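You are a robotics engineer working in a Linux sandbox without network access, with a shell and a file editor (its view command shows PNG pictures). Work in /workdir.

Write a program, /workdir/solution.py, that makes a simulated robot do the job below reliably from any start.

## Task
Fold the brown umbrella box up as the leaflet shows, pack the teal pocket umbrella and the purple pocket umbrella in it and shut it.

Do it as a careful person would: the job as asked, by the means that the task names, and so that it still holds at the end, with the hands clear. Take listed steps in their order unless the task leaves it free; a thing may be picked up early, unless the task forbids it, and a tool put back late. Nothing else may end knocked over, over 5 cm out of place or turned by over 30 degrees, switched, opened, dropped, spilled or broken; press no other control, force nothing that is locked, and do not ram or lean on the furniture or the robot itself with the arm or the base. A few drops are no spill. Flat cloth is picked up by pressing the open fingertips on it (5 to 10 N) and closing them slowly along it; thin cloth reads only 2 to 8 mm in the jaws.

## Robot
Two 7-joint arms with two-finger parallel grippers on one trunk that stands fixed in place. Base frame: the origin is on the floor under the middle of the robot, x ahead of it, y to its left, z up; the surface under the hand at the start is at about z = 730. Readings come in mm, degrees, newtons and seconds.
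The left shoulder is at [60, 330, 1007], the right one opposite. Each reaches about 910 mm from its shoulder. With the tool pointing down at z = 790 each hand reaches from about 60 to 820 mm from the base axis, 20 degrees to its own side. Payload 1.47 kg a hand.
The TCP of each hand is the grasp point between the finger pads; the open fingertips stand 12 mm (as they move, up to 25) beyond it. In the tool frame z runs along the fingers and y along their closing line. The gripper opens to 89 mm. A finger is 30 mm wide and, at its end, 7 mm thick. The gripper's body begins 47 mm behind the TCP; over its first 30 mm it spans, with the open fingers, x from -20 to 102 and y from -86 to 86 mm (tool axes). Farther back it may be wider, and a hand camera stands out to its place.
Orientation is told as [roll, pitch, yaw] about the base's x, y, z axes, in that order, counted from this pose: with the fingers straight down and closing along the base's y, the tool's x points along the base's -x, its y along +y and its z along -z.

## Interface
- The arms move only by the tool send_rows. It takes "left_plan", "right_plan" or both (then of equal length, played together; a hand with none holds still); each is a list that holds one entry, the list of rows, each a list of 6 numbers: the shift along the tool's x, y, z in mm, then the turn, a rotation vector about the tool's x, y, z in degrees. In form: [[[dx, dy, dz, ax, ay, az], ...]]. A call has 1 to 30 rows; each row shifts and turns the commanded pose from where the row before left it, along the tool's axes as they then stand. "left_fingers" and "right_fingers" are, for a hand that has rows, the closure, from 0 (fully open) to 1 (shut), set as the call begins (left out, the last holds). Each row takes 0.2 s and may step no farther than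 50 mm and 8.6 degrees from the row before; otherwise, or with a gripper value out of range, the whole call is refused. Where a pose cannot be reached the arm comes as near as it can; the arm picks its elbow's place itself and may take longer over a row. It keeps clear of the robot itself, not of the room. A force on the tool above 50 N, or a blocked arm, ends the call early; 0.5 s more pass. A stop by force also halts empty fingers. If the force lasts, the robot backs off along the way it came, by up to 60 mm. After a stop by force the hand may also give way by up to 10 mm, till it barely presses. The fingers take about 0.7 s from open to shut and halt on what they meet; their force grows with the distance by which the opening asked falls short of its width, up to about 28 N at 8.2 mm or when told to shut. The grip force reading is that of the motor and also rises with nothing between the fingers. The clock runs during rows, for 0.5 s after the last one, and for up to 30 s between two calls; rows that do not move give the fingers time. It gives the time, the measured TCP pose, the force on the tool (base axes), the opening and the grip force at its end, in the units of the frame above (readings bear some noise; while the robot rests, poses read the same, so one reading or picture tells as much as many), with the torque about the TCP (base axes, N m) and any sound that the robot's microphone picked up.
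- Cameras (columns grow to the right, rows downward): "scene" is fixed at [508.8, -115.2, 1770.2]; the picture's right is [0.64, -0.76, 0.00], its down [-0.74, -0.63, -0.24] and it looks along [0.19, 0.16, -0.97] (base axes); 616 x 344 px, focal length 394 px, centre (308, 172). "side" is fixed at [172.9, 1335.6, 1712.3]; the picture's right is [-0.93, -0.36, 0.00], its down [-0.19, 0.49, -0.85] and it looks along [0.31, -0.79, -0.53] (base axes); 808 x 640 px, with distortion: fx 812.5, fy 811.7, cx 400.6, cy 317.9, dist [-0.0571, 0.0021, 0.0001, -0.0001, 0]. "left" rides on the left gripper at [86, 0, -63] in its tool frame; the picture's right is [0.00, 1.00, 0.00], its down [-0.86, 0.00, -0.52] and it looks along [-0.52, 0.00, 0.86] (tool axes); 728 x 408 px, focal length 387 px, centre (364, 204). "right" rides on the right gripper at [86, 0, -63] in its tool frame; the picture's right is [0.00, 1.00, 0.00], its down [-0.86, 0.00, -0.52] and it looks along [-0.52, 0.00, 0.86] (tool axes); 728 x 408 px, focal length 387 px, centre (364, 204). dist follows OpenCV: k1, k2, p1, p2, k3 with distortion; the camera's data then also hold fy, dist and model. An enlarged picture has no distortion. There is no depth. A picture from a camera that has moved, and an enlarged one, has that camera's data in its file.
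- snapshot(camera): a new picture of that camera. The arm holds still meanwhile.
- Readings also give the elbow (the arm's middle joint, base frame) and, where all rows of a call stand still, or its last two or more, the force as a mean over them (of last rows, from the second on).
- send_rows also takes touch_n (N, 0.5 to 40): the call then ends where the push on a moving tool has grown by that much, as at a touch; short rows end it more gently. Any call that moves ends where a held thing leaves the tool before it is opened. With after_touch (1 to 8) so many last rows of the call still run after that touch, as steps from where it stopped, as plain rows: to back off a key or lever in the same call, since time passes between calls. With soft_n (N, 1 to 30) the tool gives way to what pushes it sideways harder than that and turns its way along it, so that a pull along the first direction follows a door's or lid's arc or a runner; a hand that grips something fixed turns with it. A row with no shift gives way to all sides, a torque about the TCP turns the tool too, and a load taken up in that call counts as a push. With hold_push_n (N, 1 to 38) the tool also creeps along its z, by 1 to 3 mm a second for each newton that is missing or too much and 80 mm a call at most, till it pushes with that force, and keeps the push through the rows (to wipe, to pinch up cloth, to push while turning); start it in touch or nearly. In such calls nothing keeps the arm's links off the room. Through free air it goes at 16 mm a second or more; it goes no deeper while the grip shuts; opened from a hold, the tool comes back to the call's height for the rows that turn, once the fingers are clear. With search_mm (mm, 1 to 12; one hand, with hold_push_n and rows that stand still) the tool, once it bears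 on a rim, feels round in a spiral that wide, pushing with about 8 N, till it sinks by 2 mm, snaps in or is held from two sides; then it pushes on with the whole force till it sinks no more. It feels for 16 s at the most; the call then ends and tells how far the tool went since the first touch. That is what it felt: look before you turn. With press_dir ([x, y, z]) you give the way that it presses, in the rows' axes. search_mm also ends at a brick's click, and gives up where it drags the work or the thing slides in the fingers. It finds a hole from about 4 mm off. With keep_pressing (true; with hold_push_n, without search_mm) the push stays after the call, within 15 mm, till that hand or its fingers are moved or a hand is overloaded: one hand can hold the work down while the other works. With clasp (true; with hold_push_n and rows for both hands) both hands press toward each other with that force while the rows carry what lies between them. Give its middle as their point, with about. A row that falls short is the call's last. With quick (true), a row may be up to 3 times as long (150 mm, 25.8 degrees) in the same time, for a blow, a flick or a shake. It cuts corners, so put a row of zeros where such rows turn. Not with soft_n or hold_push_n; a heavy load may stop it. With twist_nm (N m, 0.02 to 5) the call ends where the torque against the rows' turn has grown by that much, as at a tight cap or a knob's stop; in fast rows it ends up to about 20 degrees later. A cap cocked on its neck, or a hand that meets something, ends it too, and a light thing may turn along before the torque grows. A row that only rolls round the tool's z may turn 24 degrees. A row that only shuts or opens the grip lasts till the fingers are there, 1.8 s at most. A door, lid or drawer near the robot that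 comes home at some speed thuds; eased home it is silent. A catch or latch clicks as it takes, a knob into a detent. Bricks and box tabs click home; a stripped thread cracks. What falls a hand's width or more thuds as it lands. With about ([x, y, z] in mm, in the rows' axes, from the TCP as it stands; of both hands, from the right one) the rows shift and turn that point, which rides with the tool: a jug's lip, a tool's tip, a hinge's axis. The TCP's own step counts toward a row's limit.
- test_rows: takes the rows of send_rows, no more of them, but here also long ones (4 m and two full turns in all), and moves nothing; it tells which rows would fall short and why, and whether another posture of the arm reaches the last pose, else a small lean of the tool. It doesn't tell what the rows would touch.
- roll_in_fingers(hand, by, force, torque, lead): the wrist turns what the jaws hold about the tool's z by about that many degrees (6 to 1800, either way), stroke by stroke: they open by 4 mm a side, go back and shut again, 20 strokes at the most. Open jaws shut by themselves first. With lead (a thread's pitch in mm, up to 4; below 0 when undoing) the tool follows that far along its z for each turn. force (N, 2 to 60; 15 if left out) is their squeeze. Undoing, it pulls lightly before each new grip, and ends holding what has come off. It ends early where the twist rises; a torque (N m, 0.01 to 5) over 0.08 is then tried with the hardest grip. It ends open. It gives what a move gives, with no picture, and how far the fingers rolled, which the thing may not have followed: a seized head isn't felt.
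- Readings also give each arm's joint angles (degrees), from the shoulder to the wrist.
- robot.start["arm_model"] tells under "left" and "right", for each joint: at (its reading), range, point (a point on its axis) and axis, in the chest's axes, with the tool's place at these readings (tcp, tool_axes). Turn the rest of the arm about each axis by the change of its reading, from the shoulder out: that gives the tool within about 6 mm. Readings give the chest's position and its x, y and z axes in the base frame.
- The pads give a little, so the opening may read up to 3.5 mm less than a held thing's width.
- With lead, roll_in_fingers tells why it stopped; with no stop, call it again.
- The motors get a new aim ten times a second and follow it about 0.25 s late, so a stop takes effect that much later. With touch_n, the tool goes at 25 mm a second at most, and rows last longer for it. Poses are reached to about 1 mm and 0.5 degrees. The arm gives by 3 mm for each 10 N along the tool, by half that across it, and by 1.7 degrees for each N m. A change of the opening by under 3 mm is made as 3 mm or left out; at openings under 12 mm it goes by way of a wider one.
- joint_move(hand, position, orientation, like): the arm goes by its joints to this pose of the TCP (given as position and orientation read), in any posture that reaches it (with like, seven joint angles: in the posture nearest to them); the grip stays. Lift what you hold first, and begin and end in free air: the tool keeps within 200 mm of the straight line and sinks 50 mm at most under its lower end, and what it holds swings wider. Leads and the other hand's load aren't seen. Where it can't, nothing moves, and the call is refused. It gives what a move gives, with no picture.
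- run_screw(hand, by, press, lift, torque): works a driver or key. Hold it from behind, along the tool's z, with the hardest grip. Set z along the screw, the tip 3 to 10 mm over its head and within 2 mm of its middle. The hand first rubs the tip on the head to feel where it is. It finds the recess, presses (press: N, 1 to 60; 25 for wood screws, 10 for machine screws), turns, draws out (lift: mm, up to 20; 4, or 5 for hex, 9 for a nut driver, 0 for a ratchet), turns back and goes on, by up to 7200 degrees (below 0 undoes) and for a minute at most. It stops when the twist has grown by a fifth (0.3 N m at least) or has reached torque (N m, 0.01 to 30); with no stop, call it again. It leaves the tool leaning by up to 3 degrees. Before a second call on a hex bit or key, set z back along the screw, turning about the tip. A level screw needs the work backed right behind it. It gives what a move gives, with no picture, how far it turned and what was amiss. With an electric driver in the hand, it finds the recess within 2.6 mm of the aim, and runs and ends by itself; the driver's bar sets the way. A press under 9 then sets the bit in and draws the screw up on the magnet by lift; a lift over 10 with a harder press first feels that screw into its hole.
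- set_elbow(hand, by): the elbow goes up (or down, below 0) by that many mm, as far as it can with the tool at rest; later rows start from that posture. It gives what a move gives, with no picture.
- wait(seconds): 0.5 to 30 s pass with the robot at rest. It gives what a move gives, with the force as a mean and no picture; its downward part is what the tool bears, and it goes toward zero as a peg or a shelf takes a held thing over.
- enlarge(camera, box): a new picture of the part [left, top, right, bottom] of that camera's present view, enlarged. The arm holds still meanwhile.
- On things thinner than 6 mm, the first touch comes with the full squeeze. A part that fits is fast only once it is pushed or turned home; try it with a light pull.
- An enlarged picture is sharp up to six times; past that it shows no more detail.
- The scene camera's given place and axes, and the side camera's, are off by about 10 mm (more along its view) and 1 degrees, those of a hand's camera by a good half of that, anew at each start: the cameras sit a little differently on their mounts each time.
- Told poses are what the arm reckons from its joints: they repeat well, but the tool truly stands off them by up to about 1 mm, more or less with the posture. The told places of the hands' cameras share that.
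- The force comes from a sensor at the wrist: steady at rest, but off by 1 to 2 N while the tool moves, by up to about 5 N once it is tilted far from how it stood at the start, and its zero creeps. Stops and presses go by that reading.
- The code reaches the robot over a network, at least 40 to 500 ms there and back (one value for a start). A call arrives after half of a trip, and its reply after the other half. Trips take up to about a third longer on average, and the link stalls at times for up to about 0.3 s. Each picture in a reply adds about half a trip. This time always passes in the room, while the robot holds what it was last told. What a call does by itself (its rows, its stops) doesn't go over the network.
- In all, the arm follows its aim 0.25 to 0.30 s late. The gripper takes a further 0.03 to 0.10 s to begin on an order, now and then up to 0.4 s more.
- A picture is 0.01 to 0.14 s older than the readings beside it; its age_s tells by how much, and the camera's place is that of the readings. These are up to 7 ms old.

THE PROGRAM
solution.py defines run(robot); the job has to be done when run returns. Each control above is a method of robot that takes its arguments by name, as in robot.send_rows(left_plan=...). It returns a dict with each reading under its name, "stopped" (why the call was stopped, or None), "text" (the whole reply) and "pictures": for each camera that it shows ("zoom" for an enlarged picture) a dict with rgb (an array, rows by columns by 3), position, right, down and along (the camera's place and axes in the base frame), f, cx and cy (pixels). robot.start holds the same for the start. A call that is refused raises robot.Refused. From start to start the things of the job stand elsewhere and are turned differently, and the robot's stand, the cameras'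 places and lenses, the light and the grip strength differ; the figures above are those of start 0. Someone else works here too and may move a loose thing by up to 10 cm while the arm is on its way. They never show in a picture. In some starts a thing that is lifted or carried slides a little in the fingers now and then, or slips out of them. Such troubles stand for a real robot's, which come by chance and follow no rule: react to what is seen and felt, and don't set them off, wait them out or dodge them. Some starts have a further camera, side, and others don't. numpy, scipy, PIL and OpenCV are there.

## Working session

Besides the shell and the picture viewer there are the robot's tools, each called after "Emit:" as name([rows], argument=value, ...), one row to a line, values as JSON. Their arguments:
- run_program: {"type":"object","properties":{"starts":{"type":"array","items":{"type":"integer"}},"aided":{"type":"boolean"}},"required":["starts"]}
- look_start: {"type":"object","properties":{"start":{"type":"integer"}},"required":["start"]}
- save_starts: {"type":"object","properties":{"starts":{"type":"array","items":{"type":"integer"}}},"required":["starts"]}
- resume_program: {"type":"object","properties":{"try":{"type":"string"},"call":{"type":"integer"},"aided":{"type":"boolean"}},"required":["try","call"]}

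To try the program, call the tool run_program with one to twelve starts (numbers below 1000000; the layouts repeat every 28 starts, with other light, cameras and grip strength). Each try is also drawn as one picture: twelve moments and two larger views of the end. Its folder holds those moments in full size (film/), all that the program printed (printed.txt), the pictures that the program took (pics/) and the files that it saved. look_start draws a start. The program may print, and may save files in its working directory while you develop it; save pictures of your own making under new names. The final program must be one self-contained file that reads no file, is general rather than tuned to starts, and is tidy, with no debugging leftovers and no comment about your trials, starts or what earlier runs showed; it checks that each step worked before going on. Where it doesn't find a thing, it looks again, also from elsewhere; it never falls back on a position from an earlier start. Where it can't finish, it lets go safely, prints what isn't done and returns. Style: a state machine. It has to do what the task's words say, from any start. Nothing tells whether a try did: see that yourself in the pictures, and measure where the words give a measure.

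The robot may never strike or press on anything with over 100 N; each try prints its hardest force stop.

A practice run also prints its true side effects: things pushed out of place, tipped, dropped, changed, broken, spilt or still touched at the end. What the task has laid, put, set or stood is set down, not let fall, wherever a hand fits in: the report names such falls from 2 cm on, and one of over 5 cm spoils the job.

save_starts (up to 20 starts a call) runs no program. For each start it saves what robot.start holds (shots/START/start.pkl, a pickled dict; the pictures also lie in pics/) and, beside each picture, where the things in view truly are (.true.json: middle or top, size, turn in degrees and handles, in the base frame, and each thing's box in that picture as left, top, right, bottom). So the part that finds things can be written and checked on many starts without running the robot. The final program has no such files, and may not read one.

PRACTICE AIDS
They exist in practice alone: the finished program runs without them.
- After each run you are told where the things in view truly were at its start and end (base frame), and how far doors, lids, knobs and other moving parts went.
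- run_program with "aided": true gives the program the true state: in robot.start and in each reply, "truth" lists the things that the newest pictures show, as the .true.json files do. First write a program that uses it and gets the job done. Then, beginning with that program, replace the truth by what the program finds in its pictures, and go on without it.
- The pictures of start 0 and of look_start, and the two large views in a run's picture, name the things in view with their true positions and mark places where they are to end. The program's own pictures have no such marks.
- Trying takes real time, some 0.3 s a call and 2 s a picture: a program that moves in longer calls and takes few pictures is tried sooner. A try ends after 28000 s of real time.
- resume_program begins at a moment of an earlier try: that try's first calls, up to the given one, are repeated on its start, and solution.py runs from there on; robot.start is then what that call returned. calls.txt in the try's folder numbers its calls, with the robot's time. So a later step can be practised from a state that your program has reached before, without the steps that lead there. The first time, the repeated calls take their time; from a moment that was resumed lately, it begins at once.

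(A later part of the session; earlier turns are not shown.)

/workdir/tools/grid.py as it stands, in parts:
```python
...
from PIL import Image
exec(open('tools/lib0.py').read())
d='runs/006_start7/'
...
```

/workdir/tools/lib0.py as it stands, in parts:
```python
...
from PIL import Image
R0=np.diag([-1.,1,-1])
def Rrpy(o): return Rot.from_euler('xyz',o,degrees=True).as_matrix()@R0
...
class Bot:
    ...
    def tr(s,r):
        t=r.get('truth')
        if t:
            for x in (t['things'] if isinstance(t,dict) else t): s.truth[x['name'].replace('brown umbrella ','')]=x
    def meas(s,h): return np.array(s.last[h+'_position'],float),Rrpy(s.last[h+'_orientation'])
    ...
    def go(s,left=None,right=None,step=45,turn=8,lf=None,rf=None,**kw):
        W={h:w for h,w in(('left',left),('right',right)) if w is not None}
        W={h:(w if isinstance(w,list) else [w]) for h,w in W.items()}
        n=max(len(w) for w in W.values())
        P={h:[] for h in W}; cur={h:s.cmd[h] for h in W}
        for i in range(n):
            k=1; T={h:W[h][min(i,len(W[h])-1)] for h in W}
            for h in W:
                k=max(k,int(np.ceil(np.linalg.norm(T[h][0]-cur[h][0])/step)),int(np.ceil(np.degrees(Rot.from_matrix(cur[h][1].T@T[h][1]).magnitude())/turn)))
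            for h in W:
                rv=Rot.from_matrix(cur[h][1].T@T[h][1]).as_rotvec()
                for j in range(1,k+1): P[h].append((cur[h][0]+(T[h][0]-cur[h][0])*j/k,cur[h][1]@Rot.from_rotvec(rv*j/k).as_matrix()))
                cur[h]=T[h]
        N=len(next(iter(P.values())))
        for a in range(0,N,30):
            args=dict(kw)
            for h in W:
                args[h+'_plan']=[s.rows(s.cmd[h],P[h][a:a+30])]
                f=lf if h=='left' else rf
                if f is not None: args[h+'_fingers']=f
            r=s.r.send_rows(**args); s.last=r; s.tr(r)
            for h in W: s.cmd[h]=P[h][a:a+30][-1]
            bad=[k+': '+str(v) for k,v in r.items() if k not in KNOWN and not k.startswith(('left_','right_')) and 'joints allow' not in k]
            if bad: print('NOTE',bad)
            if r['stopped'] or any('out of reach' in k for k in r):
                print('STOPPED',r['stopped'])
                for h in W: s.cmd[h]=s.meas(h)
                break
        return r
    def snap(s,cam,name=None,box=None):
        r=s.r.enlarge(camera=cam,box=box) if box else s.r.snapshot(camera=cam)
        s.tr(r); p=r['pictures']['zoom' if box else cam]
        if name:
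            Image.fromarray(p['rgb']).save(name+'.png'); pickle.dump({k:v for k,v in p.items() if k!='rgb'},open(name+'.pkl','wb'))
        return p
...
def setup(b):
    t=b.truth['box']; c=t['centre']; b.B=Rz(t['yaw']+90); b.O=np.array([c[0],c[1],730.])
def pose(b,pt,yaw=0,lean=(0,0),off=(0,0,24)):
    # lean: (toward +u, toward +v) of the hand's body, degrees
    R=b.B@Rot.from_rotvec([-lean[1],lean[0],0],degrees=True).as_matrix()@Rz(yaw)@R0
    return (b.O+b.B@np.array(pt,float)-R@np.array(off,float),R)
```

Emit:
run_program(starts=[7], aided=true)

```text
start 7: the program ran to its end; ended at 69 s after 45 calls; force stops 0; side effects: umbrella box is still touched; picture: runs/007_start7/film.png
truly, at the start (base frame, mm): brown umbrella box middle [524.0, 27.0, 731.0], turned -90.0 degrees; teal pocket umbrella middle [567.0, 292.0, 744.0], turned -108.0 degrees; brown umbrella box inside top [525.0, 27.0, 733.0], turned -90.0 degrees; purple pocket umbrella middle [567.0, -252.0, 744.0], turned -113.0 degrees; brown umbrella box right front ear middle [433.0, -95.0, 731.0], turned to -0.0 degrees (shut 90.0, open 0.0); brown umbrella box left front ear middle [434.0, 151.0, 731.0], turned to -0.0 degrees (shut 90.0, open 0.0); brown umbrella box right side middle [523.0, -96.0, 731.0], turned to 0.0 degrees (shut 90.0, open 0.0); brown umbrella box left side middle [524.0, 151.0, 731.0], turned to 0.0 degrees (shut 90.0, open 0.0); brown umbrella box wall top middle [411.0, 28.0, 731.0], turned to -0.0 degrees (shut 90.0, open 0.0); brown umbrella box inner wall middle [386.0, 28.0, 731.0], turned to 0.0 degrees (shut 90.0, open 0.0); brown umbrella box front wall middle [435.0, 28.0, 731.0], turned to -0.0 degrees (shut 90.0, open 0.0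); brown umbrella box right back ear middle [611.0, -96.0, 731.0], turned to 0.0 degrees (shut 90.0, open 0.0); brown umbrella box left back ear middle [612.0, 150.0, 731.0], turned to 0.0 degrees (shut 90.0, open 0.0); brown umbrella box back wall middle [612.0, 27.0, 731.0], turned to -0.0 degrees (shut 90.0, open 0.0); brown umbrella box right lid wing middle [697.0, -86.0, 731.0], turned to 0.0 degrees (shut 90.0, open 0.0); brown umbrella box left lid wing middle [698.0, 140.0, 731.0], turned to 0.0 degrees (shut 90.0, open 0.0)
truly, at the end (base frame, mm): brown umbrella box middle [526.0, 31.0, 731.0], turned -90.0 degrees; teal pocket umbrella middle [567.0, 292.0, 744.0], turned -108.0 degrees; brown umbrella box inside top [527.0, 31.0, 733.0], turned -90.0 degrees; purple pocket umbrella middle [567.0, -252.0, 744.0], turned -113.0 degrees; brown umbrella box left side middle [526.0, 154.0, 731.0], turned to 0.0 degrees (shut 90.0, open 0.0); brown umbrella box right side middle [525.0, -92.0, 732.0], turned to 0.1 degrees (shut 90.0, open 0.0); brown umbrella box back wall middle [614.0, 31.0, 731.0], turned to 0.1 degrees (shut 90.0, open 0.0); brown umbrella box front wall middle [437.0, 32.0, 732.0], turned to 0.0 degrees (shut 90.0, open 0.0); brown umbrella box left front ear middle [436.0, 155.0, 732.0], turned to 0.0 degrees (shut 90.0, open 0.0); brown umbrella box left back ear middle [614.0, 154.0, 732.0], turned to 0.1 degrees (shut 90.0, open 0.0); brown umbrella box right back ear middle [613.0, -92.0, 732.0], turned to 0.1 degrees (shut 90.0, open 0.0); brown umbrella box right front ear middle [435.0, -91.0, 732.0], turned to 0.0 degrees (shut 90.0, open 0.0); brown umbrella box wall top middle [413.0, 32.0, 732.0], turned to -0.0 degrees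 (shut 90.0, open 0.0); brown umbrella box inner wall middle [388.0, 32.0, 732.0], turned to -0.0 degrees (shut 90.0, open 0.0); brown umbrella box lid middle [697.0, 30.0, 732.0], turned to -0.0 degrees (shut 90.0, open 0.0); brown umbrella box left lid wing middle [700.0, 143.0, 732.0], turned to -0.0 degrees (shut 90.0, open 0.0)
truly, parts that move: brown umbrella box right front ear turns from 90 (shut) to 0 (open) degrees: -0 at the start, -0 to -0 on the way, 0 at the end; brown umbrella box left front ear turns from 90 (shut) to 0 (open) degrees: -0 at the start, -0 to -0 on the way, 0 at the end; brown umbrella box right side turns from 90 (shut) to 0 (open) degrees: 0 at the start, 0 to 0.1 on the way, 0.1 at the end; brown umbrella box left side turns from 90 (shut) to 0 (open) degrees: 0 at the start, 0 to 0 on the way, 0 at the end; brown umbrella box wall top turns from 90 (shut) to 0 (open) degrees: -0 at the start, -0 to -0 on the way, -0 at the end; brown umbrella box inner wall turns from 90 (shut) to 0 (open) degrees: 0 at the start, 0 to 0 on the way, -0 at the end; brown umbrella box front wall turns from 90 (shut) to 0 (open) degrees: -0 at the start, -0 to -0 on the way, 0 at the end; brown umbrella box right back ear turns from 90 (shut) to 0 (open) degrees: 0 at the start, 0 to 0.1 on the way, 0.1 at the end
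the tool got
edge l t15.6 tcp [1.000e-01 1.266e+02 2.950e+01] cmd [1.000e-01 1.266e+02 2.950e+01] F [ 0.2 -0.6  1.6] gap 44.5
still l t16.9 tcp [1.000e-01 1.268e+02 2.930e+01] cmd [1.000e-01 1.266e+02 2.950e+01] F [ 0.4 -0.7  1.8] gap 44.8
 r t16.9 tcp [  2.2 -46.9  24.9] cmd [  0.2 -50.4  26.2] F [-1.4 -4.6 14.8] gap 0.0
v0 145.28516119527603
    box [2. 4. 1.] yaw -90.0 tilt 0 {}
5 l t18.3 tcp [ -0.3 126.8  29.6] cmd [  0.  126.2  31.6] F [ 0.3 -0.3  0.8] gap 44.8
   nocam box [2. 4. 1.] yaw -90.0 tilt 0 {}
    box [2. 4. 1.] yaw -90.0 tilt 0 {}
10 l t19.8 tcp [-1.000e-01  1.256e+02  3.400e+01] cmd [  0.  125.7  35.3] F [-0.1 -0.  -0.2] gap 44.8
   nocam box [2. 4. 1.] yaw -90.0 tilt 0 {}
    box [2. 4. 1.] yaw -90.0 tilt 0 {}
20 l t21.3 tcp [ -0.2 123.8  41.3] cmd [  0.  123.8  42.6] F [-0.1 -0.2 -0. ] gap 44.8
   nocam box [2. 4. 1.] yaw -90.0 tilt 0 {}
    box [2. 4. 1.] yaw -90.0 tilt 0 {}
30 l t22.8 tcp [  0.  120.7  47.5] cmd [  0.  120.6  49.4] F [-0.3 -0.2  0.2] gap 44.8
   nocam box [2. 4. 1.] yaw -90.0 tilt 0 {}
    box [2. 4. 1.] yaw -90.0 tilt 0 {}
45 l t24.2 tcp [ -0.4 114.   56.7] cmd [  0.  113.8  58.3] F [-0.1 -0.2 -0. ] gap 44.8
   nocam box [2. 4. 1.] yaw -90.0 tilt 0 {}
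    box [2. 4. 1.] yaw -90.0 tilt 0 {}
120 l t26.6 tcp [ -0.5 101.5  52.3] cmd [  0.  101.5  54.2] F [-0.1 -0.1 -0.2] gap 44.8
    box [2. 4. 1.] yaw -90.0 tilt 0 {}
110 l t28.3 tcp [-0.2 91.9 52.9] cmd [ 0.  91.5 54.2] F [-0.1 -0.1 -0.1] gap 44.8
    box [2. 4. 1.] yaw -90.0 tilt 0 {}
103 l t30.0 tcp [ 0.  84.3 52.4] cmd [ 0.  84.5 54.2] F [-0.1 -0.1 -0.1] gap 44.8
    box [2. 4. 1.] yaw -90.0 tilt 0 {}
95 l t31.6 tcp [-0.7 76.4 52.6] cmd [ 0.  76.5 54.2] F [-0.2 -0.  -0. ] gap 44.8
    box [2. 4. 1.] yaw -90.0 tilt 0 {}
88 l t33.3 tcp [-0.2 69.7 50.9] cmd [ 0.  69.5 52.2] F [-0.1 -0.1  0. ] gap 44.8
    box [2. 4. 1.] yaw -90.0 tilt 0 {}
115 l t35.8 tcp [ 0.  96.2 52.8] cmd [ 0.  96.5 54.2] F [-0.1 -0.  -0. ] gap 44.8
    box [2. 4. 1.] yaw -90.0 tilt 0 {}
80 l t38.7 tcp [-0.4 61.9 46.4] cmd [ 0.  61.5 48.2] F [-0.1 -0.2 -0.1] gap 44.8
    box [2. 4. 1.] yaw -90.0 tilt 0 {}
115 l t41.6 tcp [-0.7 96.2 52.7] cmd [ 0.  96.5 54.2] F [-0.1  0.1 -0.1] gap 44.8
    box [2. 4. 1.] yaw -90.0 tilt 0 {}
75 l t44.6 tcp [-0.6 56.6 40.8] cmd [ 0.  56.5 41.2] F [0.1 0.  0. ] gap 44.8
    box [2. 4. 1.] yaw -90.0 tilt 0 {}
115 l t47.7 tcp [ 0.1 96.6 53.2] cmd [ 0.  96.5 54.2] F [-0.   0.1 -0.2] gap 44.8
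    box [2. 4. 1.] yaw -90.0 tilt 0 {}
   20s box [2. 4. 1.] yaw -90.0 tilt 0 {}
```

```bash
cd /workdir; cat runs/$(ls runs | tail -1)/printed.txt | cut -c1-250
```

```text
(0, 22.0, np.float64(23.386925795894335))
 r t3.2 tcp [  0.1 -50.9  32.7] cmd [  0.  -50.1  33.8] F [ 0.   0.1 -0.5] gap 0.0
 l t3.2 tcp [  0.2 133.2  34.8] cmd [  0.  133.5  34.2] F [ 0.2 -0.3  0.1] gap 44.8
NOTE ["stopped in row 7 (right hand): the force on the tool changed by as much as was asked; the commanded pose now lies on the row's line, as far along as the tool got"]
STOPPED stopped in row 7 (right hand): the force on the tool changed by as much as was asked; the commanded pose now lies on the row's line, as far along as the tool got
touch r t5.2 tcp [  0.2 -50.4  26.2] cmd [  0.2 -50.4  26.2] F [-0.1  0.3  0.6] gap 0.0
stopped in row 7 (right hand): the force on the tool changed by as much as was asked; the commanded pose now lies on the row's line, as far along as the tool got
still r t6.4 tcp [  0.2 -50.4  26.3] cmd [  0.2 -50.4  26.2] F [0.  0.4 0.5] gap 0.0
press r t8.3 tcp [  2.1 -47.2  25. ] cmd [  0.2 -50.4  26.2] F [-1.3 -3.9 12. ] gap 0.0
entation: [25.2, -0.2, -0.2]
right_ft_force: [-0.8, -4.4, 13.0]
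right_mean force: [-1.29, -3.94, 12.05]
right_still pressing with: 15
right_torque: [0.05, 0.06, 0.06]
right_finger_gap: 0.0
right_finger_force: 16.9
right_joint angles: [160.5, -45.6, -132.2, 118.2, -22.5, 20.9, -143.4]
right_elbow: [294.0, -370.9, 1187.1]
right joints allow a turn about the tool's z of: [340.0, -60.0]
chest position: [-0.2, -0.0, 1006.8]
chest axes: [[1.0, 0.0, 0.0003], [0.0, 1.0, 0.0001], [-0.0003, -0.0001, 1.0]]
NOTE ["stopped in row 9 (left hand): the force on the tool changed by as much as was asked; the commanded pose now lies on the row's line, as far along as the tool got"]
STOPPED stopped in row 9 (left hand): the force on the tool changed by as much as was asked; the commanded pose now lies on the row's line, as far along as the tool got
touch l t10.8 tcp [ -0.4 132.6  27.1] cmd [ -0.4 132.6  27.1] F [ 0.  -1.1  1.4] gap 44.5
still l t12.1 tcp [ -0.8 132.8  27.1] cmd [ -0.4 132.6  27.1] F [ 0.1 -0.3  0.5] gap 44.8
 r t12.1 tcp [  2.2 -47.   24.9] cmd [  0.2 -50.4  26.2] F [-1.5 -4.9 14.8] gap 0.0
z0 0.846563078176132
 l t13.0 tcp [ -0.5 134.3  27.2] cmd [  0.  133.5  27.9] F [-0.1 -0.2  0. ] gap 44.8
NOTE ["stopped in row 10 (left hand): the force on the tool changed by as much as was asked; the commanded pose now lies on the row's line, as far along as the tool got"]
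STOPPED stopped in row 10 (left hand): the force on the tool changed by as much as was asked; the commanded pose now lies on the row's line, as far along as the tool got
edge l t15.6 tcp [1.000e-01 1.266e+02 2.950e+01] cmd [1.000e-01 1.266e+02 2.950e+01] F [ 0.2 -0.6  1.6] gap 44.5
still l t16.9 tcp [1.000e-01 1.268e+02 2.930e+01] cmd [1.000e-01 1.266e+02 2.950e+01] F [ 0.4 -0.7  1.8] gap 44.8
 r t16.9 tcp [  2.2 -46.9  24.9] cmd [  0.2 -50.4  26.2] F [-1.4 -4.6 14.8] gap 0.0
v0 145.28516119527603
    box [2. 4. 1.] yaw -90.0 tilt 0 {}
5 l t18.3 tcp [ -0.3 126.8  29.6] cmd [  0.  126.2  31.6] F [ 0.3 -0.3  0.8] gap 44.8
   nocam box [2. 4. 1.] yaw -90.0 tilt 0 {}
    box [2. 4. 1.] yaw -90.0 tilt 0 {}
10 l t19.8 tcp [-1.000e-01  1.256e+02  3.400e+01] cmd [  0.  125.7  35.3] F [-0.1 -0.  -0.2] gap 44.8
   nocam box [2. 4. 1.] yaw -90.0 tilt 0 {}
    box [2. 4. 1.] yaw -90.0 tilt 0 {}
20 l t21.3 tcp [ -0.2 123.8  41.3] cmd [  0.  123.8  42.6] F [-0.1 -0.2 -0. ] gap 44.8
   nocam box [2. 4. 1.] yaw -90.0 tilt 0 {}
    box [2. 4. 1.] yaw -90.0 tilt 0 {}
30 l t22.8 tcp [  0.  120.7  47.5] cmd [  0.  120.6  49.4] F [-0.3 -0.2  0.2] gap 44.8
   nocam box [2. 4. 1.] yaw -90.0 tilt 0 {}
    box [2. 4. 1.] yaw -90.0 tilt 0 {}
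45 l t24.2 tcp [ -0.4 114.   56.7] cmd [  0.  113.8  58.3] F [-0.1 -0.2 -0. ] gap 44.8
   nocam box [2. 4. 1.] yaw -90.0 tilt 0 {}
    box [2. 4. 1.] yaw -90.0 tilt 0 {}
120 l t26.6 tcp [ -0.5 101.5  52.3] cmd [  0.  101.5  54.2] F [-0.1 -0.1 -0.2] gap 44.8
    box [2. 4. 1.] yaw -90.0 tilt 0 {}
110 l t28.3 tcp [-0.2 91.9 52.9] cmd [ 0.  91.5 54.2] F [-0.1 -0.1 -0.1] gap 44.8
    box [2. 4. 1.] yaw -90.0 tilt 0 {}
103 l t30.0 tcp [ 0.  84.3 52.4] cmd [ 0.  84.5 54.2] F [-0.1 -0.1 -0.1] gap 44.8
    box [2. 4. 1.] yaw -90.0 tilt 0 {}
95 l t31.6 tcp [-0.7 76.4 52.6] cmd [ 0.  76.5 54.2] F [-0.2 -0.  -0. ] gap 44.8
    box [2. 4. 1.] yaw -90.0 tilt 0 {}
88 l t33.3 tcp [-0.2 69.7 50.9] cmd [ 0.  69.5 52.2] F [-0.1 -0.1  0. ] gap 44.8
    box [2. 4. 1.] yaw -90.0 tilt 0 {}
115 l t35.8 tcp [ 0.  96.2 52.8] cmd [ 0.  96.5 54.2] F [-0.1 -0.  -0. ] gap 44.8
    box [2. 4. 1.] yaw -90.0 tilt 0 {}
80 l t38.7 tcp [-0.4 61.9 46.4] cmd [ 0.  61.5 48.2] F [-0.1 -0.2 -0.1] gap 44.8
    box [2. 4. 1.] yaw -90.0 tilt 0 {}
115 l t41.6 tcp [-0.7 96.2 52.7] cmd [ 0.  96.5 54.2] F [-0.1  0.1 -0.1] gap 44.8
    box [2. 4. 1.] yaw -90.0 tilt 0 {}
75 l t44.6 tcp [-0.6 56.6 40.8] cmd [ 0.  56.5 41.2] F [0.1 0.  0. ] gap 44.8
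    box [2. 4. 1.] yaw -90.0 tilt 0 {}
115 l t47.7 tcp [ 0.1 96.6 53.2] cmd [ 0.  96.5 54.2] F [-0.   0.1 -0.2] gap 44.8
    box [2. 4. 1.] yaw -90.0 tilt 0 {}
   20s box [2. 4. 1.] yaw -90.0 tilt 0 {}
```

```bash
cd /workdir; python3 - <<'E'
s=open('tools/lib0.py').read()
s=s.replace("R0=np.diag","np.set_printoptions(suppress=True,precision=1,linewidth=200)\nLOG=open('log.txt','w')\nimport builtins\ndef print(*a): builtins.print(*a,file=LOG,flush=True)\nR0=np.diag",1)
s=s.replace("if bad: print('NOTE',bad)","bad=[x for x in bad if 'as much as was asked' not in x]\n            if bad: print('NOTE',bad)").replace("                print('STOPPED',r['stopped'])\n","")
s+='''
def down(b,h): return [float(x) for x in b.cmd[h][1].T@np.array([0,0,-1.])]
def loc(b,h,off):
    p,R=b.meas(h); return b.B.T@(p+R@np.array(off,float)-b.O)
def sa(b,h,off,tag=''):
    r=b.last; F=r.get(h+'_mean force',r[h+'_ft_force']); b.tr(r); T=b.truth
    print(tag,h[0],'t%.0f'%r['time'],'at',loc(b,h,off),'cmd',b.B.T@(b.cmd[h][0]+b.cmd[h][1]@np.array(off,float)-b.O),'F',b.B.T@np.array(F),'box',(b.B.T@(np.array(T['box']['centre'])-b.O)).round(),T['box']['yaw'],T['box']['tilt'],' '.join('%s=%.0f'%(''.join(w[0] for w in k.split()[1:])+('id' if k=='box lid' else ''),v['now']) for k,v in sorted(T.items()) if 'now' in v and abs(v['now'])>0.5))
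'''
open('tools/lib0.py','w').write(s)
E
cat > exp.py <<'E'
def run(robot):
    b=Bot(robot); setup(b)
    H=lambda z:pose(b,(0,-40,z),0,(0,-25))
    b.go(right=H(60),left=pose(b,(0,160,60)),rf=1.0,lf=1.0)
    b.go(right=H(10))
    r=b.go(right=H(-3),touch_n=3,step=3)
    r=b.go(right=[b.cmd['right']]*6,hold_push_n=25,keep_pressing=True,press_dir=down(b,'right')); sa(b,'right',(0,0,24),'press')
    for name,gap,yaw,lean,off in (('outer',0,0,0,(0,-6.1,24)),('outer10',0,0,10,(0,-6.1,24)),('narrow',0,90,0,(16,0,24)),('pad',88.8,0,2.5,(0,44.4,12))):
        print('---',name)
        L=lambda v,z:pose(b,(0,v,z),yaw,(0,lean),off)
        b.go(left=L(152,30),lf=1-gap/88.8)
        b.go(left=L(150,6))
        r=b.go(left=L(150,-5),touch_n=2,step=2); sa(b,'left',off,'touch')
        z0=loc(b,'left',off)[2]
        b.go(left=[L(149,z0-0.8)]*2); sa(b,'left',off,'down')
        for v in (146,145,144,143,142):
            b.go(left=[L(v,z0-0.8)]*2); sa(b,'left',off,'in')
        for a in (3,8,15,25):
            b.go(left=[L(142-43*(1-np.cos(np.radians(a))),z0+43*np.sin(np.radians(a)))]*2); sa(b,'left',off,'up')
        b.snap('left',name); sa(b,'left',off,'pic')
        b.go(left=L(152,20))
E
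cat tools/lib0.py tools/kin.py exp.py > solution.py
```

```text
(no output)
```

Emit:
run_program(starts=[7], aided=true)

```text
start 7: the program ran to its end; ended at 76 s after 64 calls; force stops 0; side effects: umbrella box is still touched; picture: runs/008_start7/film.png
truly, at the start (base frame, mm): brown umbrella box middle [524.0, 27.0, 731.0], turned -90.0 degrees; teal pocket umbrella middle [567.0, 292.0, 744.0], turned -108.0 degrees; brown umbrella box inside top [525.0, 27.0, 733.0], turned -90.0 degrees; purple pocket umbrella middle [567.0, -252.0, 744.0], turned -113.0 degrees; brown umbrella box right front ear middle [433.0, -95.0, 731.0], turned to -0.0 degrees (shut 90.0, open 0.0); brown umbrella box left front ear middle [434.0, 151.0, 731.0], turned to -0.0 degrees (shut 90.0, open 0.0); brown umbrella box right side middle [523.0, -96.0, 731.0], turned to 0.0 degrees (shut 90.0, open 0.0); brown umbrella box left side middle [524.0, 151.0, 731.0], turned to 0.0 degrees (shut 90.0, open 0.0); brown umbrella box wall top middle [411.0, 28.0, 731.0], turned to -0.0 degrees (shut 90.0, open 0.0); brown umbrella box inner wall middle [386.0, 28.0, 731.0], turned to 0.0 degrees (shut 90.0, open 0.0); brown umbrella box front wall middle [435.0, 28.0, 731.0], turned to -0.0 degrees (shut 90.0, open 0.0); brown umbrella box right back ear middle [611.0, -96.0, 731.0], turned to 0.0 degrees (shut 90.0, open 0.0); brown umbrella box left back ear middle [612.0, 150.0, 731.0], turned to 0.0 degrees (shut 90.0, open 0.0); brown umbrella box back wall middle [612.0, 27.0, 731.0], turned to -0.0 degrees (shut 90.0, open 0.0); brown umbrella box right lid wing middle [697.0, -86.0, 731.0], turned to 0.0 degrees (shut 90.0, open 0.0); brown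 umbrella box left lid wing middle [698.0, 140.0, 731.0], turned to 0.0 degrees (shut 90.0, open 0.0)
truly, at the end (base frame, mm): brown umbrella box middle [526.0, 30.0, 731.0], turned -90.0 degrees; teal pocket umbrella middle [567.0, 292.0, 744.0], turned -108.0 degrees; brown umbrella box inside top [528.0, 30.0, 733.0], turned -90.0 degrees; purple pocket umbrella middle [567.0, -252.0, 744.0], turned -113.0 degrees; brown umbrella box left side middle [526.0, 153.0, 731.0], turned to 0.0 degrees (shut 90.0, open 0.0); brown umbrella box right side middle [526.0, -94.0, 732.0], turned to 0.1 degrees (shut 90.0, open 0.0); brown umbrella box left front ear middle [436.0, 153.0, 732.0], turned to 0.0 degrees (shut 90.0, open 0.0); brown umbrella box left back ear middle [614.0, 152.0, 732.0], turned to 0.1 degrees (shut 90.0, open 0.0); brown umbrella box back wall middle [614.0, 29.0, 731.0], turned to 0.1 degrees (shut 90.0, open 0.0); brown umbrella box front wall middle [438.0, 30.0, 732.0], turned to 0.0 degrees (shut 90.0, open 0.0); brown umbrella box right back ear middle [614.0, -93.0, 732.0], turned to 0.1 degrees (shut 90.0, open 0.0); brown umbrella box right front ear middle [436.0, -93.0, 732.0], turned to 0.0 degrees (shut 90.0, open 0.0); brown umbrella box wall top middle [413.0, 30.0, 732.0], turned to -0.0 degrees (shut 90.0, open 0.0); brown umbrella box inner wall middle [389.0, 30.0, 732.0], turned to -0.0 degrees (shut 90.0, open 0.0); brown umbrella box lid middle [697.0, 29.0, 732.0], turned to -0.1 degrees (shut 90.0, open 0.0); brown umbrella box left lid wing middle [700.0, 142.0, 732.0], turned to -0.0 degrees (shut 90.0, open 0.0)
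truly, parts that move: brown umbrella box right front ear turns from 90 (shut) to 0 (open) degrees: -0 at the start, -0 to -0 on the way, 0 at the end; brown umbrella box left front ear turns from 90 (shut) to 0 (open) degrees: -0 at the start, -0 to -0 on the way, 0 at the end; brown umbrella box right side turns from 90 (shut) to 0 (open) degrees: 0 at the start, 0 to 0.1 on the way, 0.1 at the end; brown umbrella box left side turns from 90 (shut) to 0 (open) degrees: 0 at the start, 0 to 11.6 on the way, 0 at the end; brown umbrella box wall top turns from 90 (shut) to 0 (open) degrees: -0 at the start, -0 to -0 on the way, -0 at the end; brown umbrella box inner wall turns from 90 (shut) to 0 (open) degrees: 0 at the start, 0 to 0 on the way, -0 at the end; brown umbrella box front wall turns from 90 (shut) to 0 (open) degrees: -0 at the start, -0 to -0 on the way, 0 at the end; brown umbrella box right back ear turns from 90 (shut) to 0 (open) degrees: 0 at the start, 0 to 0.1 on the way, 0.1 at the end
```

```bash
cd /workdir; cat runs/$(ls runs | tail -1)/log.txt | cut -c1-250
```

```text
press r t7 at [  1.1 -39.4   3. ] cmd [ -0.  -40.5   4.6] F [-5.9 -5.7 20.1] box [1. 2. 1.] -90.0 0 
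--- outer
touch l t10 at [ -0.7 149.8   0.2] cmd [ -0.7 149.8   0.2] F [-0.1  0.   0.1] box [1. 2. 1.] -90.0 0 
down l t12 at [  0.4 149.5   0.2] cmd [  0.  149.   -0.6] F [-0.7  0.8  3.7] box [1. 2. 1.] -90.0 0 
in l t13 at [  0.8 147.4   0.2] cmd [  0.  146.   -0.6] F [-0.6  2.5  4.3] box [1. 2. 1.] -90.0 0 
in l t14 at [  1.  146.6   0.3] cmd [  0.  145.   -0.6] F [-0.7  3.   4.5] box [1. 2. 1.] -90.0 0 
in l t15 at [  1.  146.6   0.3] cmd [  0.  144.   -0.6] F [-0.9  3.9  4.9] box [1. 2. 1.] -90.0 0 
in l t16 at [  1.  146.4   0.3] cmd [  0.  143.   -0.6] F [-2.   5.2  5.7] box [1. 2. 1.] -90.0 0 
in l t17 at [  1.  146.4   0.3] cmd [  0.  142.   -0.6] F [-0.3  5.6  4.8] box [1. 2. 1.] -90.0 0 
up l t18 at [  1.  146.1   0.6] cmd [  0.  141.9   2.5] F [ 1.4  5.8 -0.2] box [1. 2. 1.] -90.0 0 
up l t20 at [  1.3 145.9   3.9] cmd [  0.  141.6   6.2] F [ 1.5  5.7 -1.1] box [1. 2. 1.] -90.0 0 ls=5
up l t21 at [  0.5 140.9  10.1] cmd [  0.  140.5  11.3] F [-0.1  0.3  0. ] box [1. 2. 1.] -90.0 0 
up l t22 at [  0.6 138.4  17.6] cmd [  0.  138.   18.4] F [0.  0.2 0.1] box [1. 2. 1.] -90.0 0 
pic l t22 at [  0.6 138.4  17.6] cmd [  0.  138.   18.4] F [0.  0.2 0.1] box [1. 2. 1.] -90.0 0 
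--- outer10
touch l t28 at [  1.  151.3   2.3] cmd [  1.  151.3   2.3] F [0. 0. 0.] box [2. 2. 1.] -90.0 0 
down l t29 at [ -0.2 148.2   1.8] cmd [  0.  149.    1.5] F [0.2 0.2 1.3] box [2. 2. 1.] -90.0 0 
in l t30 at [ -0.1 145.3   2.5] cmd [  0.  146.    1.5] F [-1.1  1.   3.4] box [2. 2. 1.] -90.0 0 
in l t31 at [ -0.1 145.3   2.3] cmd [  0.  145.    1.5] F [-1.7  2.4  4.7] box [2. 2. 1.] -90.0 0 
in l t32 at [  0.5 144.3   3.1] cmd [  0.  144.    1.5] F [-0.3  2.2  4.4] box [2. 2. 1.] -90.0 0 
in l t34 at [  0.5 143.3   2.9] cmd [  0.  143.    1.5] F [-0.7  2.6  4.4] box [2. 2. 1.] -90.0 0 
in l t35 at [  1.5 141.9   3.7] cmd [  0.  142.    1.5] F [-0.6  2.2  4.9] box [2. 2. 1.] -90.0 0 
up l t36 at [ -0.5 140.9   4.3] cmd [  0.  141.9   4.6] F [ 0.1 -0.1  0.2] box [2. 2. 1.] -90.0 0 
up l t37 at [ -0.3 140.6   7.6] cmd [  0.  141.6   8.3] F [ 0.1  0.  -0.3] box [2. 2. 1.] -90.0 0 
up l t38 at [ -0.4 139.8  12.8] cmd [  0.  140.5  13.4] F [-0.1  0.  -0.2] box [2. 2. 1.] -90.0 0 
up l t39 at [ -0.1 137.1  20. ] cmd [  0.  138.   20.5] F [-0.1  0.   0. ] box [2. 2. 1.] -90.0 0 
pic l t39 at [ -0.1 137.1  20. ] cmd [  0.  138.   20.5] F [-0.1  0.   0. ] box [2. 2. 1.] -90.0 0 
--- narrow
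touch l t46 at [ -0.2 149.6   0.4] cmd [ -0.2 149.6   0.4] F [ 0.  -0.1 -0.1] box [2. 3. 1.] -90.0 0 
down l t47 at [ -0.  148.6   0.2] cmd [  0.  149.   -0.4] F [0.  0.7 1.2] box [2. 3. 1.] -90.0 0 
in l t48 at [ -0.  145.7   0.2] cmd [  0.  146.   -0.4] F [-0.2  1.3  1.9] box [2. 3. 1.] -90.0 0 
in l t49 at [  0.  145.7   0.2] cmd [  0.  145.   -0.4] F [-0.6  2.4  2.5] box [2. 3. 1.] -90.0 0 
in l t50 at [ -0.  145.7   0.2] cmd [  0.  144.   -0.4] F [-1.8  3.7  3.3] box [2. 3. 1.] -90.0 0 
in l t51 at [  0.  145.8   0.1] cmd [  0.  143.   -0.4] F [-1.1  5.2  3.4] box [2. 3. 1.] -90.0 0 
in l t52 at [  0.  145.7   0.1] cmd [  0.  142.   -0.4] F [-2.1  6.6  3.9] box [2. 3. 1.] -90.0 0 
up l t54 at [  0.1 145.7   1.1] cmd [  0.  141.9   2.7] F [ 0.   5.7 -0.7] box [2. 3. 1.] -90.0 0 ls=1
up l t54 at [  0.2 145.3   4.4] cmd [  0.  141.6   6.4] F [ 1.5  6.5 -1.6] box [2. 3. 1.] -90.0 0 ls=6
up l t56 at [ -0.3 144.9   9.1] cmd [  0.  140.5  11.6] F [ 0.7  6.8 -1.5] box [2. 3. 1.] -90.0 0 ls=10
up l t57 at [  0.  137.   17.9] cmd [  0.  138.   18.6] F [-0.3  0.  -0.5] box [2. 3. 1.] -90.0 0 
pic l t57 at [  0.  137.   17.9] cmd [  0.  138.   18.6] F [-0.3  0.  -0.5] box [2. 3. 1.] -90.0 0 
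--- pad
touch l t64 at [  0.3 149.9   0.3] cmd [  0.3 149.9   0.3] F [-0.1  0.3  0. ] box [2. 3. 1.] -90.0 0 
down l t65 at [  0.5 149.    0.2] cmd [  0.  149.   -0.5] F [0.3 0.6 1.6] box [2. 3. 1.] -90.0 0 
in l t66 at [  0.2 146.7   0.5] cmd [  0.  146.   -0.5] F [-0.6  2.7  2.2] box [2. 3. 1.] -90.0 0 
in l t67 at [  0.2 146.6   0.4] cmd [  0.  145.   -0.5] F [0.1 4.4 2.3] box [2. 3. 1.] -90.0 0 
in l t68 at [  0.2 146.6   0.5] cmd [  0.  144.   -0.5] F [-0.8  5.5  3.1] box [2. 3. 1.] -90.0 0 
in l t69 at [  0.2 146.6   0.5] cmd [  0.  143.   -0.5] F [-0.7  5.6  2.8] box [2. 3. 1.] -90.0 0 
in l t70 at [  0.2 146.5   0.4] cmd [  0.  142.   -0.5] F [0.2 7.2 1.3] box [2. 3. 1.] -90.0 0 
up l t72 at [  0.2 146.6   1.3] cmd [  0.  141.9   2.5] F [ 0.9  6.8 -0.3] box [2. 3. 1.] -90.0 0 ls=1
up l t73 at [  0.1 146.1   4.7] cmd [  0.  141.6   6.2] F [ 0.4  7.4 -1.2] box [2. 3. 1.] -90.0 0 ls=6
up l t74 at [ -0.1 145.3   9.7] cmd [  0.  140.5  11.4] F [ 0.1  6.5 -1.8] box [2. 3. 1.] -90.0 0 ls=12
up l t75 at [ -0.4 137.1  18. ] cmd [  0.  138.   18.4] F [-0.3  0.1 -0.1] box [2. 3. 1.] -90.0 0 
pic l t75 at [ -0.4 137.1  18. ] cmd [  0.  138.   18.4] F [-0.3  0.1 -0.1] box [2. 3. 1.] -90.0 0 
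```

```bash
cd /workdir
python3 - <<'E'
s=open('tools/lib0.py').read()
s=s.replace("print(tag,h[0],'t%.0f'%r['time'],'at'","print(tag,h[0],'t%.0f/%.0f'%(r['time'],time.time()-T0),'at'").replace("import builtins","import builtins,time\nT0=time.time()")
open('tools/lib0.py','w').write(s)
E
cat > exp.py <<'E'
def run(robot):
    b=Bot(robot); setup(b)
    H=lambda z,y=-270:pose(b,(0,-25,z),y,(0,-15))
    off=(-15,0,24)
    L=lambda v,z,y=270:pose(b,(0,v,z),y,(0,0),off)
    b.go(right=[pose(b,(0,-200,200),y) for y in (-90,-180,-270)],left=[pose(b,(0,200,200),y) for y in (90,180,270)],rf=1.0,lf=1.0)
    print(b.last['left_joint angles'],b.last['right_joint angles'])
    b.go(right=[H(60),H(12)],left=[L(155,60),L(152,6)])
    print(b.last['left_joint angles'],b.last['right_joint angles'])
    r=b.go(right=H(-3),touch_n=3,step=3)
    r=b.go(right=[b.cmd['right']]*6,hold_push_n=35,keep_pressing=True,press_dir=down(b,'right')); sa(b,'right',(0,0,24),'press')
    r=b.go(left=L(152,-5),touch_n=2,step=2); sa(b,'left',off,'touch')
    z0=loc(b,'left',off)[2]
    for v in (144,138,132):
        b.go(left=[L(v,z0-0.8)]*2); sa(b,'left',off,'in')
    sa(b,'right',(0,0,24),'hold')
    for v,z in ((132,4),(132,8),(131,12),(130,15),(127,18),(122,20),(115,20),(108,22),(101,26),(94,28),(112,28),(86,26),(112,26),(80,22),(112,22),(76,16),(112,22)):
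        b.go(left=[L(v,z)]*2); sa(b,'left',off,'up')
    sa(b,'right',(0,0,24),'hold')
    b.last=robot.wait(seconds=10); sa(b,'left',off,'10s')
E
cat tools/lib0.py tools/kin.py exp.py > solution.py
```

```text
(no output)
```

Emit:
run_program(starts=[7], aided=true)

```text
start 7: the program ran to its end; ended at 50 s after 27 calls; force stops 0; side effects: umbrella box is still touched; picture: runs/009_start7/film.png
truly, at the start (base frame, mm): brown umbrella box middle [524.0, 27.0, 731.0], turned -90.0 degrees; teal pocket umbrella middle [567.0, 292.0, 744.0], turned -108.0 degrees; brown umbrella box inside top [525.0, 27.0, 733.0], turned -90.0 degrees; purple pocket umbrella middle [567.0, -252.0, 744.0], turned -113.0 degrees; brown umbrella box right front ear middle [433.0, -95.0, 731.0], turned to -0.0 degrees (shut 90.0, open 0.0); brown umbrella box left front ear middle [434.0, 151.0, 731.0], turned to -0.0 degrees (shut 90.0, open 0.0); brown umbrella box right side middle [523.0, -96.0, 731.0], turned to 0.0 degrees (shut 90.0, open 0.0); brown umbrella box left side middle [524.0, 151.0, 731.0], turned to 0.0 degrees (shut 90.0, open 0.0); brown umbrella box wall top middle [411.0, 28.0, 731.0], turned to -0.0 degrees (shut 90.0, open 0.0); brown umbrella box inner wall middle [386.0, 28.0, 731.0], turned to 0.0 degrees (shut 90.0, open 0.0); brown umbrella box front wall middle [435.0, 28.0, 731.0], turned to -0.0 degrees (shut 90.0, open 0.0); brown umbrella box right back ear middle [611.0, -96.0, 731.0], turned to 0.0 degrees (shut 90.0, open 0.0); brown umbrella box left back ear middle [612.0, 150.0, 731.0], turned to 0.0 degrees (shut 90.0, open 0.0); brown umbrella box back wall middle [612.0, 27.0, 731.0], turned to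 -0.0 degrees (shut 90.0, open 0.0); brown umbrella box right lid wing middle [697.0, -86.0, 731.0], turned to 0.0 degrees (shut 90.0, open 0.0); brown umbrella box left lid wing middle [698.0, 140.0, 731.0], turned to 0.0 degrees (shut 90.0, open 0.0)
truly, at the end (base frame, mm): brown umbrella box middle [530.0, 25.0, 731.0], turned -90.0 degrees; teal pocket umbrella middle [567.0, 292.0, 744.0], turned -108.0 degrees; brown umbrella box inside top [531.0, 25.0, 733.0], turned -90.0 degrees; purple pocket umbrella middle [567.0, -252.0, 744.0], turned -113.0 degrees; brown umbrella box left side middle [529.0, 148.0, 733.0], turned to 4.8 degrees (shut 90.0, open 0.0); brown umbrella box left front ear middle [439.0, 147.0, 733.0], turned to -0.0 degrees (shut 90.0, open 0.0); brown umbrella box back wall middle [618.0, 25.0, 731.0], turned to 0.2 degrees (shut 90.0, open 0.0); brown umbrella box right side middle [530.0, -99.0, 732.0], turned to 0.1 degrees (shut 90.0, open 0.0); brown umbrella box front wall middle [441.0, 24.0, 732.0], turned to 0.1 degrees (shut 90.0, open 0.0); brown umbrella box left back ear middle [617.0, 148.0, 733.0], turned to 0.1 degrees (shut 90.0, open 0.0); brown umbrella box wall top middle [416.0, 24.0, 732.0], turned to -0.0 degrees (shut 90.0, open 0.0); brown umbrella box right back ear middle [618.0, -98.0, 732.0], turned to 0.1 degrees (shut 90.0, open 0.0); brown umbrella box right front ear middle [440.0, -99.0, 732.0], turned to 0.2 degrees (shut 90.0, open 0.0); brown umbrella box inner wall middle [392.0, 24.0, 732.0], turned to -0.0 degrees (shut 90.0, open 0.0); brown umbrella box lid middle [701.0, 25.0, 732.0], turned to -0.2 degrees (shut 90.0, open 0.0); brown umbrella box left lid wing middle [703.0, 138.0, 732.0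], turned to -0.0 degrees (shut 90.0, open 0.0)
truly, parts that move: brown umbrella box right front ear turns from 90 (shut) to 0 (open) degrees: -0 at the start, -0 to 0.2 on the way, 0.2 at the end; brown umbrella box left front ear turns from 90 (shut) to 0 (open) degrees: -0 at the start, -0 to -0 on the way, -0 at the end; brown umbrella box right side turns from 90 (shut) to 0 (open) degrees: 0 at the start, 0 to 0.1 on the way, 0.1 at the end; brown umbrella box left side turns from 90 (shut) to 0 (open) degrees: 0 at the start, 0 to 21.8 on the way, 4.8 at the end; brown umbrella box wall top turns from 90 (shut) to 0 (open) degrees: -0 at the start, -0 to -0 on the way, -0 at the end; brown umbrella box inner wall turns from 90 (shut) to 0 (open) degrees: 0 at the start, 0 to 0 on the way, -0 at the end; brown umbrella box front wall turns from 90 (shut) to 0 (open) degrees: -0 at the start, -0 to 0.1 on the way, 0.1 at the end; brown umbrella box right back ear turns from 90 (shut) to 0 (open) degrees: 0 at the start, 0 to 0.1 on the way, 0.1 at the end
```

```bash
cd /workdir; cat runs/$(ls runs | tail -1)/log.txt | cut -c1-250
```

```text
[27.8, 2.0, -15.5, 116.7, 0.9, 61.5, 101.7] [94.0, 29.0, -86.5, 112.3, 31.1, 68.8, 85.8]
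[30.3, 23.4, -13.7, 125.4, 9.9, 32.4, 99.6] [76.2, 45.5, -50.9, 108.5, 66.3, 51.0, 78.0]
press r t14/26 at [  2.1 -24.3   6.6] cmd [ -0.2 -25.    7.4] F [-10.5  -3.7  26.9] box [2. 1. 1.] -90.0 0 
touch l t16/30 at [ -1.  151.4   0.2] cmd [ -1.  151.4   0.2] F [-0.9 -0.5  1.5] box [2. 1. 1.] -90.0 0 
in l t17/33 at [  0.1 145.6   0.3] cmd [  0.  144.   -0.6] F [-0.3  2.6  1.3] box [2. 1. 1.] -90.0 0 
in l t18/36 at [  0.3 145.5   0.2] cmd [  0.  138.   -0.6] F [-3.3 10.8  5. ] box [2. 1. 1.] -90.0 0 
in l t19/39 at [  0.8 144.9   0.2] cmd [  0.  132.   -0.6] F [-3.2 17.2  7.9] box [3. 1. 1.] -90.0 0 
hold r t19/39 at [  3.3 -24.9   6.7] cmd [ -0.2 -25.    7.4] F [-10.3  -4.   33.4] box [3. 1. 1.] -90.0 0 
up l t20/43 at [  0.9 144.3   1.4] cmd [  0. 132.   4.] F [ 0.6 15.1 -0.2] box [3. 0. 1.] -90.0 0 ls=2
up l t21/45 at [  0.9 143.8   5. ] cmd [  0. 132.   8.] F [ 1.7 14.4 -0.8] box [3. 0. 1.] -90.0 0 ls=7
up l t22/48 at [  1.2 143.    8.8] cmd [  0. 131.  12.] F [ 1.2 15.2 -0.7] box [4. 0. 1.] -90.0 0 ls=12
up l t24/51 at [  1.  142.   12.6] cmd [  0. 130.  15.] F [ 2.  15.4 -0.4] box [4. 0. 1.] -90.0 0 ls=17
up l t24/53 at [  1.3 140.2  16.2] cmd [  0. 127.  18.] F [ 0.5 17.6  1.8] box [ 4. -1.  1.] -90.0 0 ls=22
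up l t26/56 at [  0.3 121.8  20.1] cmd [  0. 122.  20.] F [-0.1  0.1  0. ] box [ 5. -3.  1.] -90.0 0 ls=5
up l t27/58 at [  0.4 115.1  19.3] cmd [  0. 115.  20.] F [ 0.   0.4 -0.2] box [ 5. -3.  1.] -90.0 0 ls=5
up l t28/61 at [  0.2 108.1  22. ] cmd [  0. 108.  22.] F [0.2 0.  0.1] box [ 5. -3.  1.] -90.0 0 ls=5
up l t29/63 at [  0.1 100.9  26.3] cmd [  0. 101.  26.] F [-0.1  0.1 -0.3] box [ 5. -3.  1.] -90.0 0 ls=5
up l t30/66 at [-0.  94.4 27.7] cmd [ 0. 94. 28.] F [ 0.  -0.1 -0.1] box [ 5. -3.  1.] -90.0 0 ls=5
up l t31/69 at [  0.3 112.6  28. ] cmd [  0. 112.  28.] F [-0.1  0.1 -0.1] box [ 5. -3.  1.] -90.0 0 ls=5
up l t33/72 at [ 1.2 86.3 25.5] cmd [ 0. 86. 26.] F [0.2 0.1 0.1] box [ 5. -3.  1.] -90.0 0 ls=5
up l t34/74 at [  1.  111.9  25.6] cmd [  0. 112.  26.] F [0.  0.1 0. ] box [ 5. -3.  1.] -90.0 0 ls=5
up l t36/76 at [ 0.6 80.3 21.5] cmd [ 0. 80. 22.] F [-0.2  0.   0.1] box [ 5. -3.  1.] -90.0 0 ls=5
up l t36/79 at [  0.7 112.5  21.5] cmd [  0. 112.  22.] F [ 0.   0.  -0.1] box [ 5. -3.  1.] -90.0 0 ls=5
up l t38/81 at [ 1.3 75.8 15.5] cmd [ 0. 76. 16.] F [0.2 0.1 0. ] box [ 5. -3.  1.] -90.0 0 ls=5
up l t39/84 at [  1.  112.3  21.8] cmd [  0. 112.  22.] F [-0.1  0.1  0.1] box [ 5. -3.  1.] -90.0 0 ls=5
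hold r t39/84 at [  6.2 -26.9   6.8] cmd [ -0.2 -25.    7.4] F [-6.7 -5.3 34.1] box [ 5. -3.  1.] -90.0 0 ls=5
10s l t50/102 at [  1.1 112.   21.8] cmd [  0. 112.  22.] F [0.1 0.  0. ] box [ 6. -2.  1.] -90.0 0 ls=5
```

```bash
cd /workdir
cat > tools/rect.py <<'E'
import sys,pickle,numpy as np,cv2,glob,json
from PIL import Image
from scipy.spatial.transform import Rotation as Rot
def proj(p,X):
    d=np.asarray(X,float)-p['position']; z=d@p['along']
    return np.stack([p['cx']+p['f']*(d@p['right'])/z,p['cy']+p['f']*(d@p['down'])/z],-1)
def rect(im,p,c,yaw,ext,sc,z=732.6):
    u=np.arange(ext[0],ext[1],1/sc); v=np.arange(ext[2],ext[3],1/sc)
    U,V=np.meshgrid(u,v); a=np.radians(yaw)
    X=np.stack([c[0]+U*np.cos(a)-V*np.sin(a),c[1]+U*np.sin(a)+V*np.cos(a),U*0+z],-1)
    uv=proj(p,X).astype(np.float32)-0.5
    o=cv2.remap(im,uv[...,0],uv[...,1],cv2.INTER_CUBIC)
    for t in range(-400,400,20):
        x=int((t-ext[0])*sc); y=int((t-ext[2])*sc)
        if 0<=x<o.shape[1]: o[::5,x]=(255,0,0); cv2.putText(o,str(t),(x+2,12),0,.4,(255,0,0))
        if 0<=y<o.shape[0]: o[y,::5]=(255,0,0); cv2.putText(o,str(t),(2,y-2),0,.4,(255,0,0))
    return o
E
cat > exp.py <<'E'
def run(robot):
    b=Bot(robot); setup(b)
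    def look(name,u,v,z,yaw,lean):
        R=pose(b,(0,0,0),yaw,lean)[1]; d=R@np.array([-0.52,0,0.856]); c=b.O+b.B@np.array([u,v,0.])+d*z/d[2]
        b.go(left=[(c-R@np.array([86,0,-63.]),R)]*2); b.snap('left',name)
    b.go(right=(np.array([400,-380,1000.]),R0),lf=0,left=pose(b,(0,150,200),90))
    look('v0',-50,0,300,0,(20,0))
    look('v1',-100,60,190,0,(25,0))
    look('v2',50,60,190,0,(15,0))
    look('v3',50,0,300,90,(0,25))
    look('v4',190,60,190,90,(-10,25))
    look('v5',190,0,260,90,(-15,15))
    look('v6',-50,0,300,180,(-28,0))
    look('v7',180,40,220,180,(-31,0))
    look('v8',50,0,330,270,(0,-10))
E
cat tools/lib0.py tools/kin.py exp.py > solution.py
```

```text
(no output)
```

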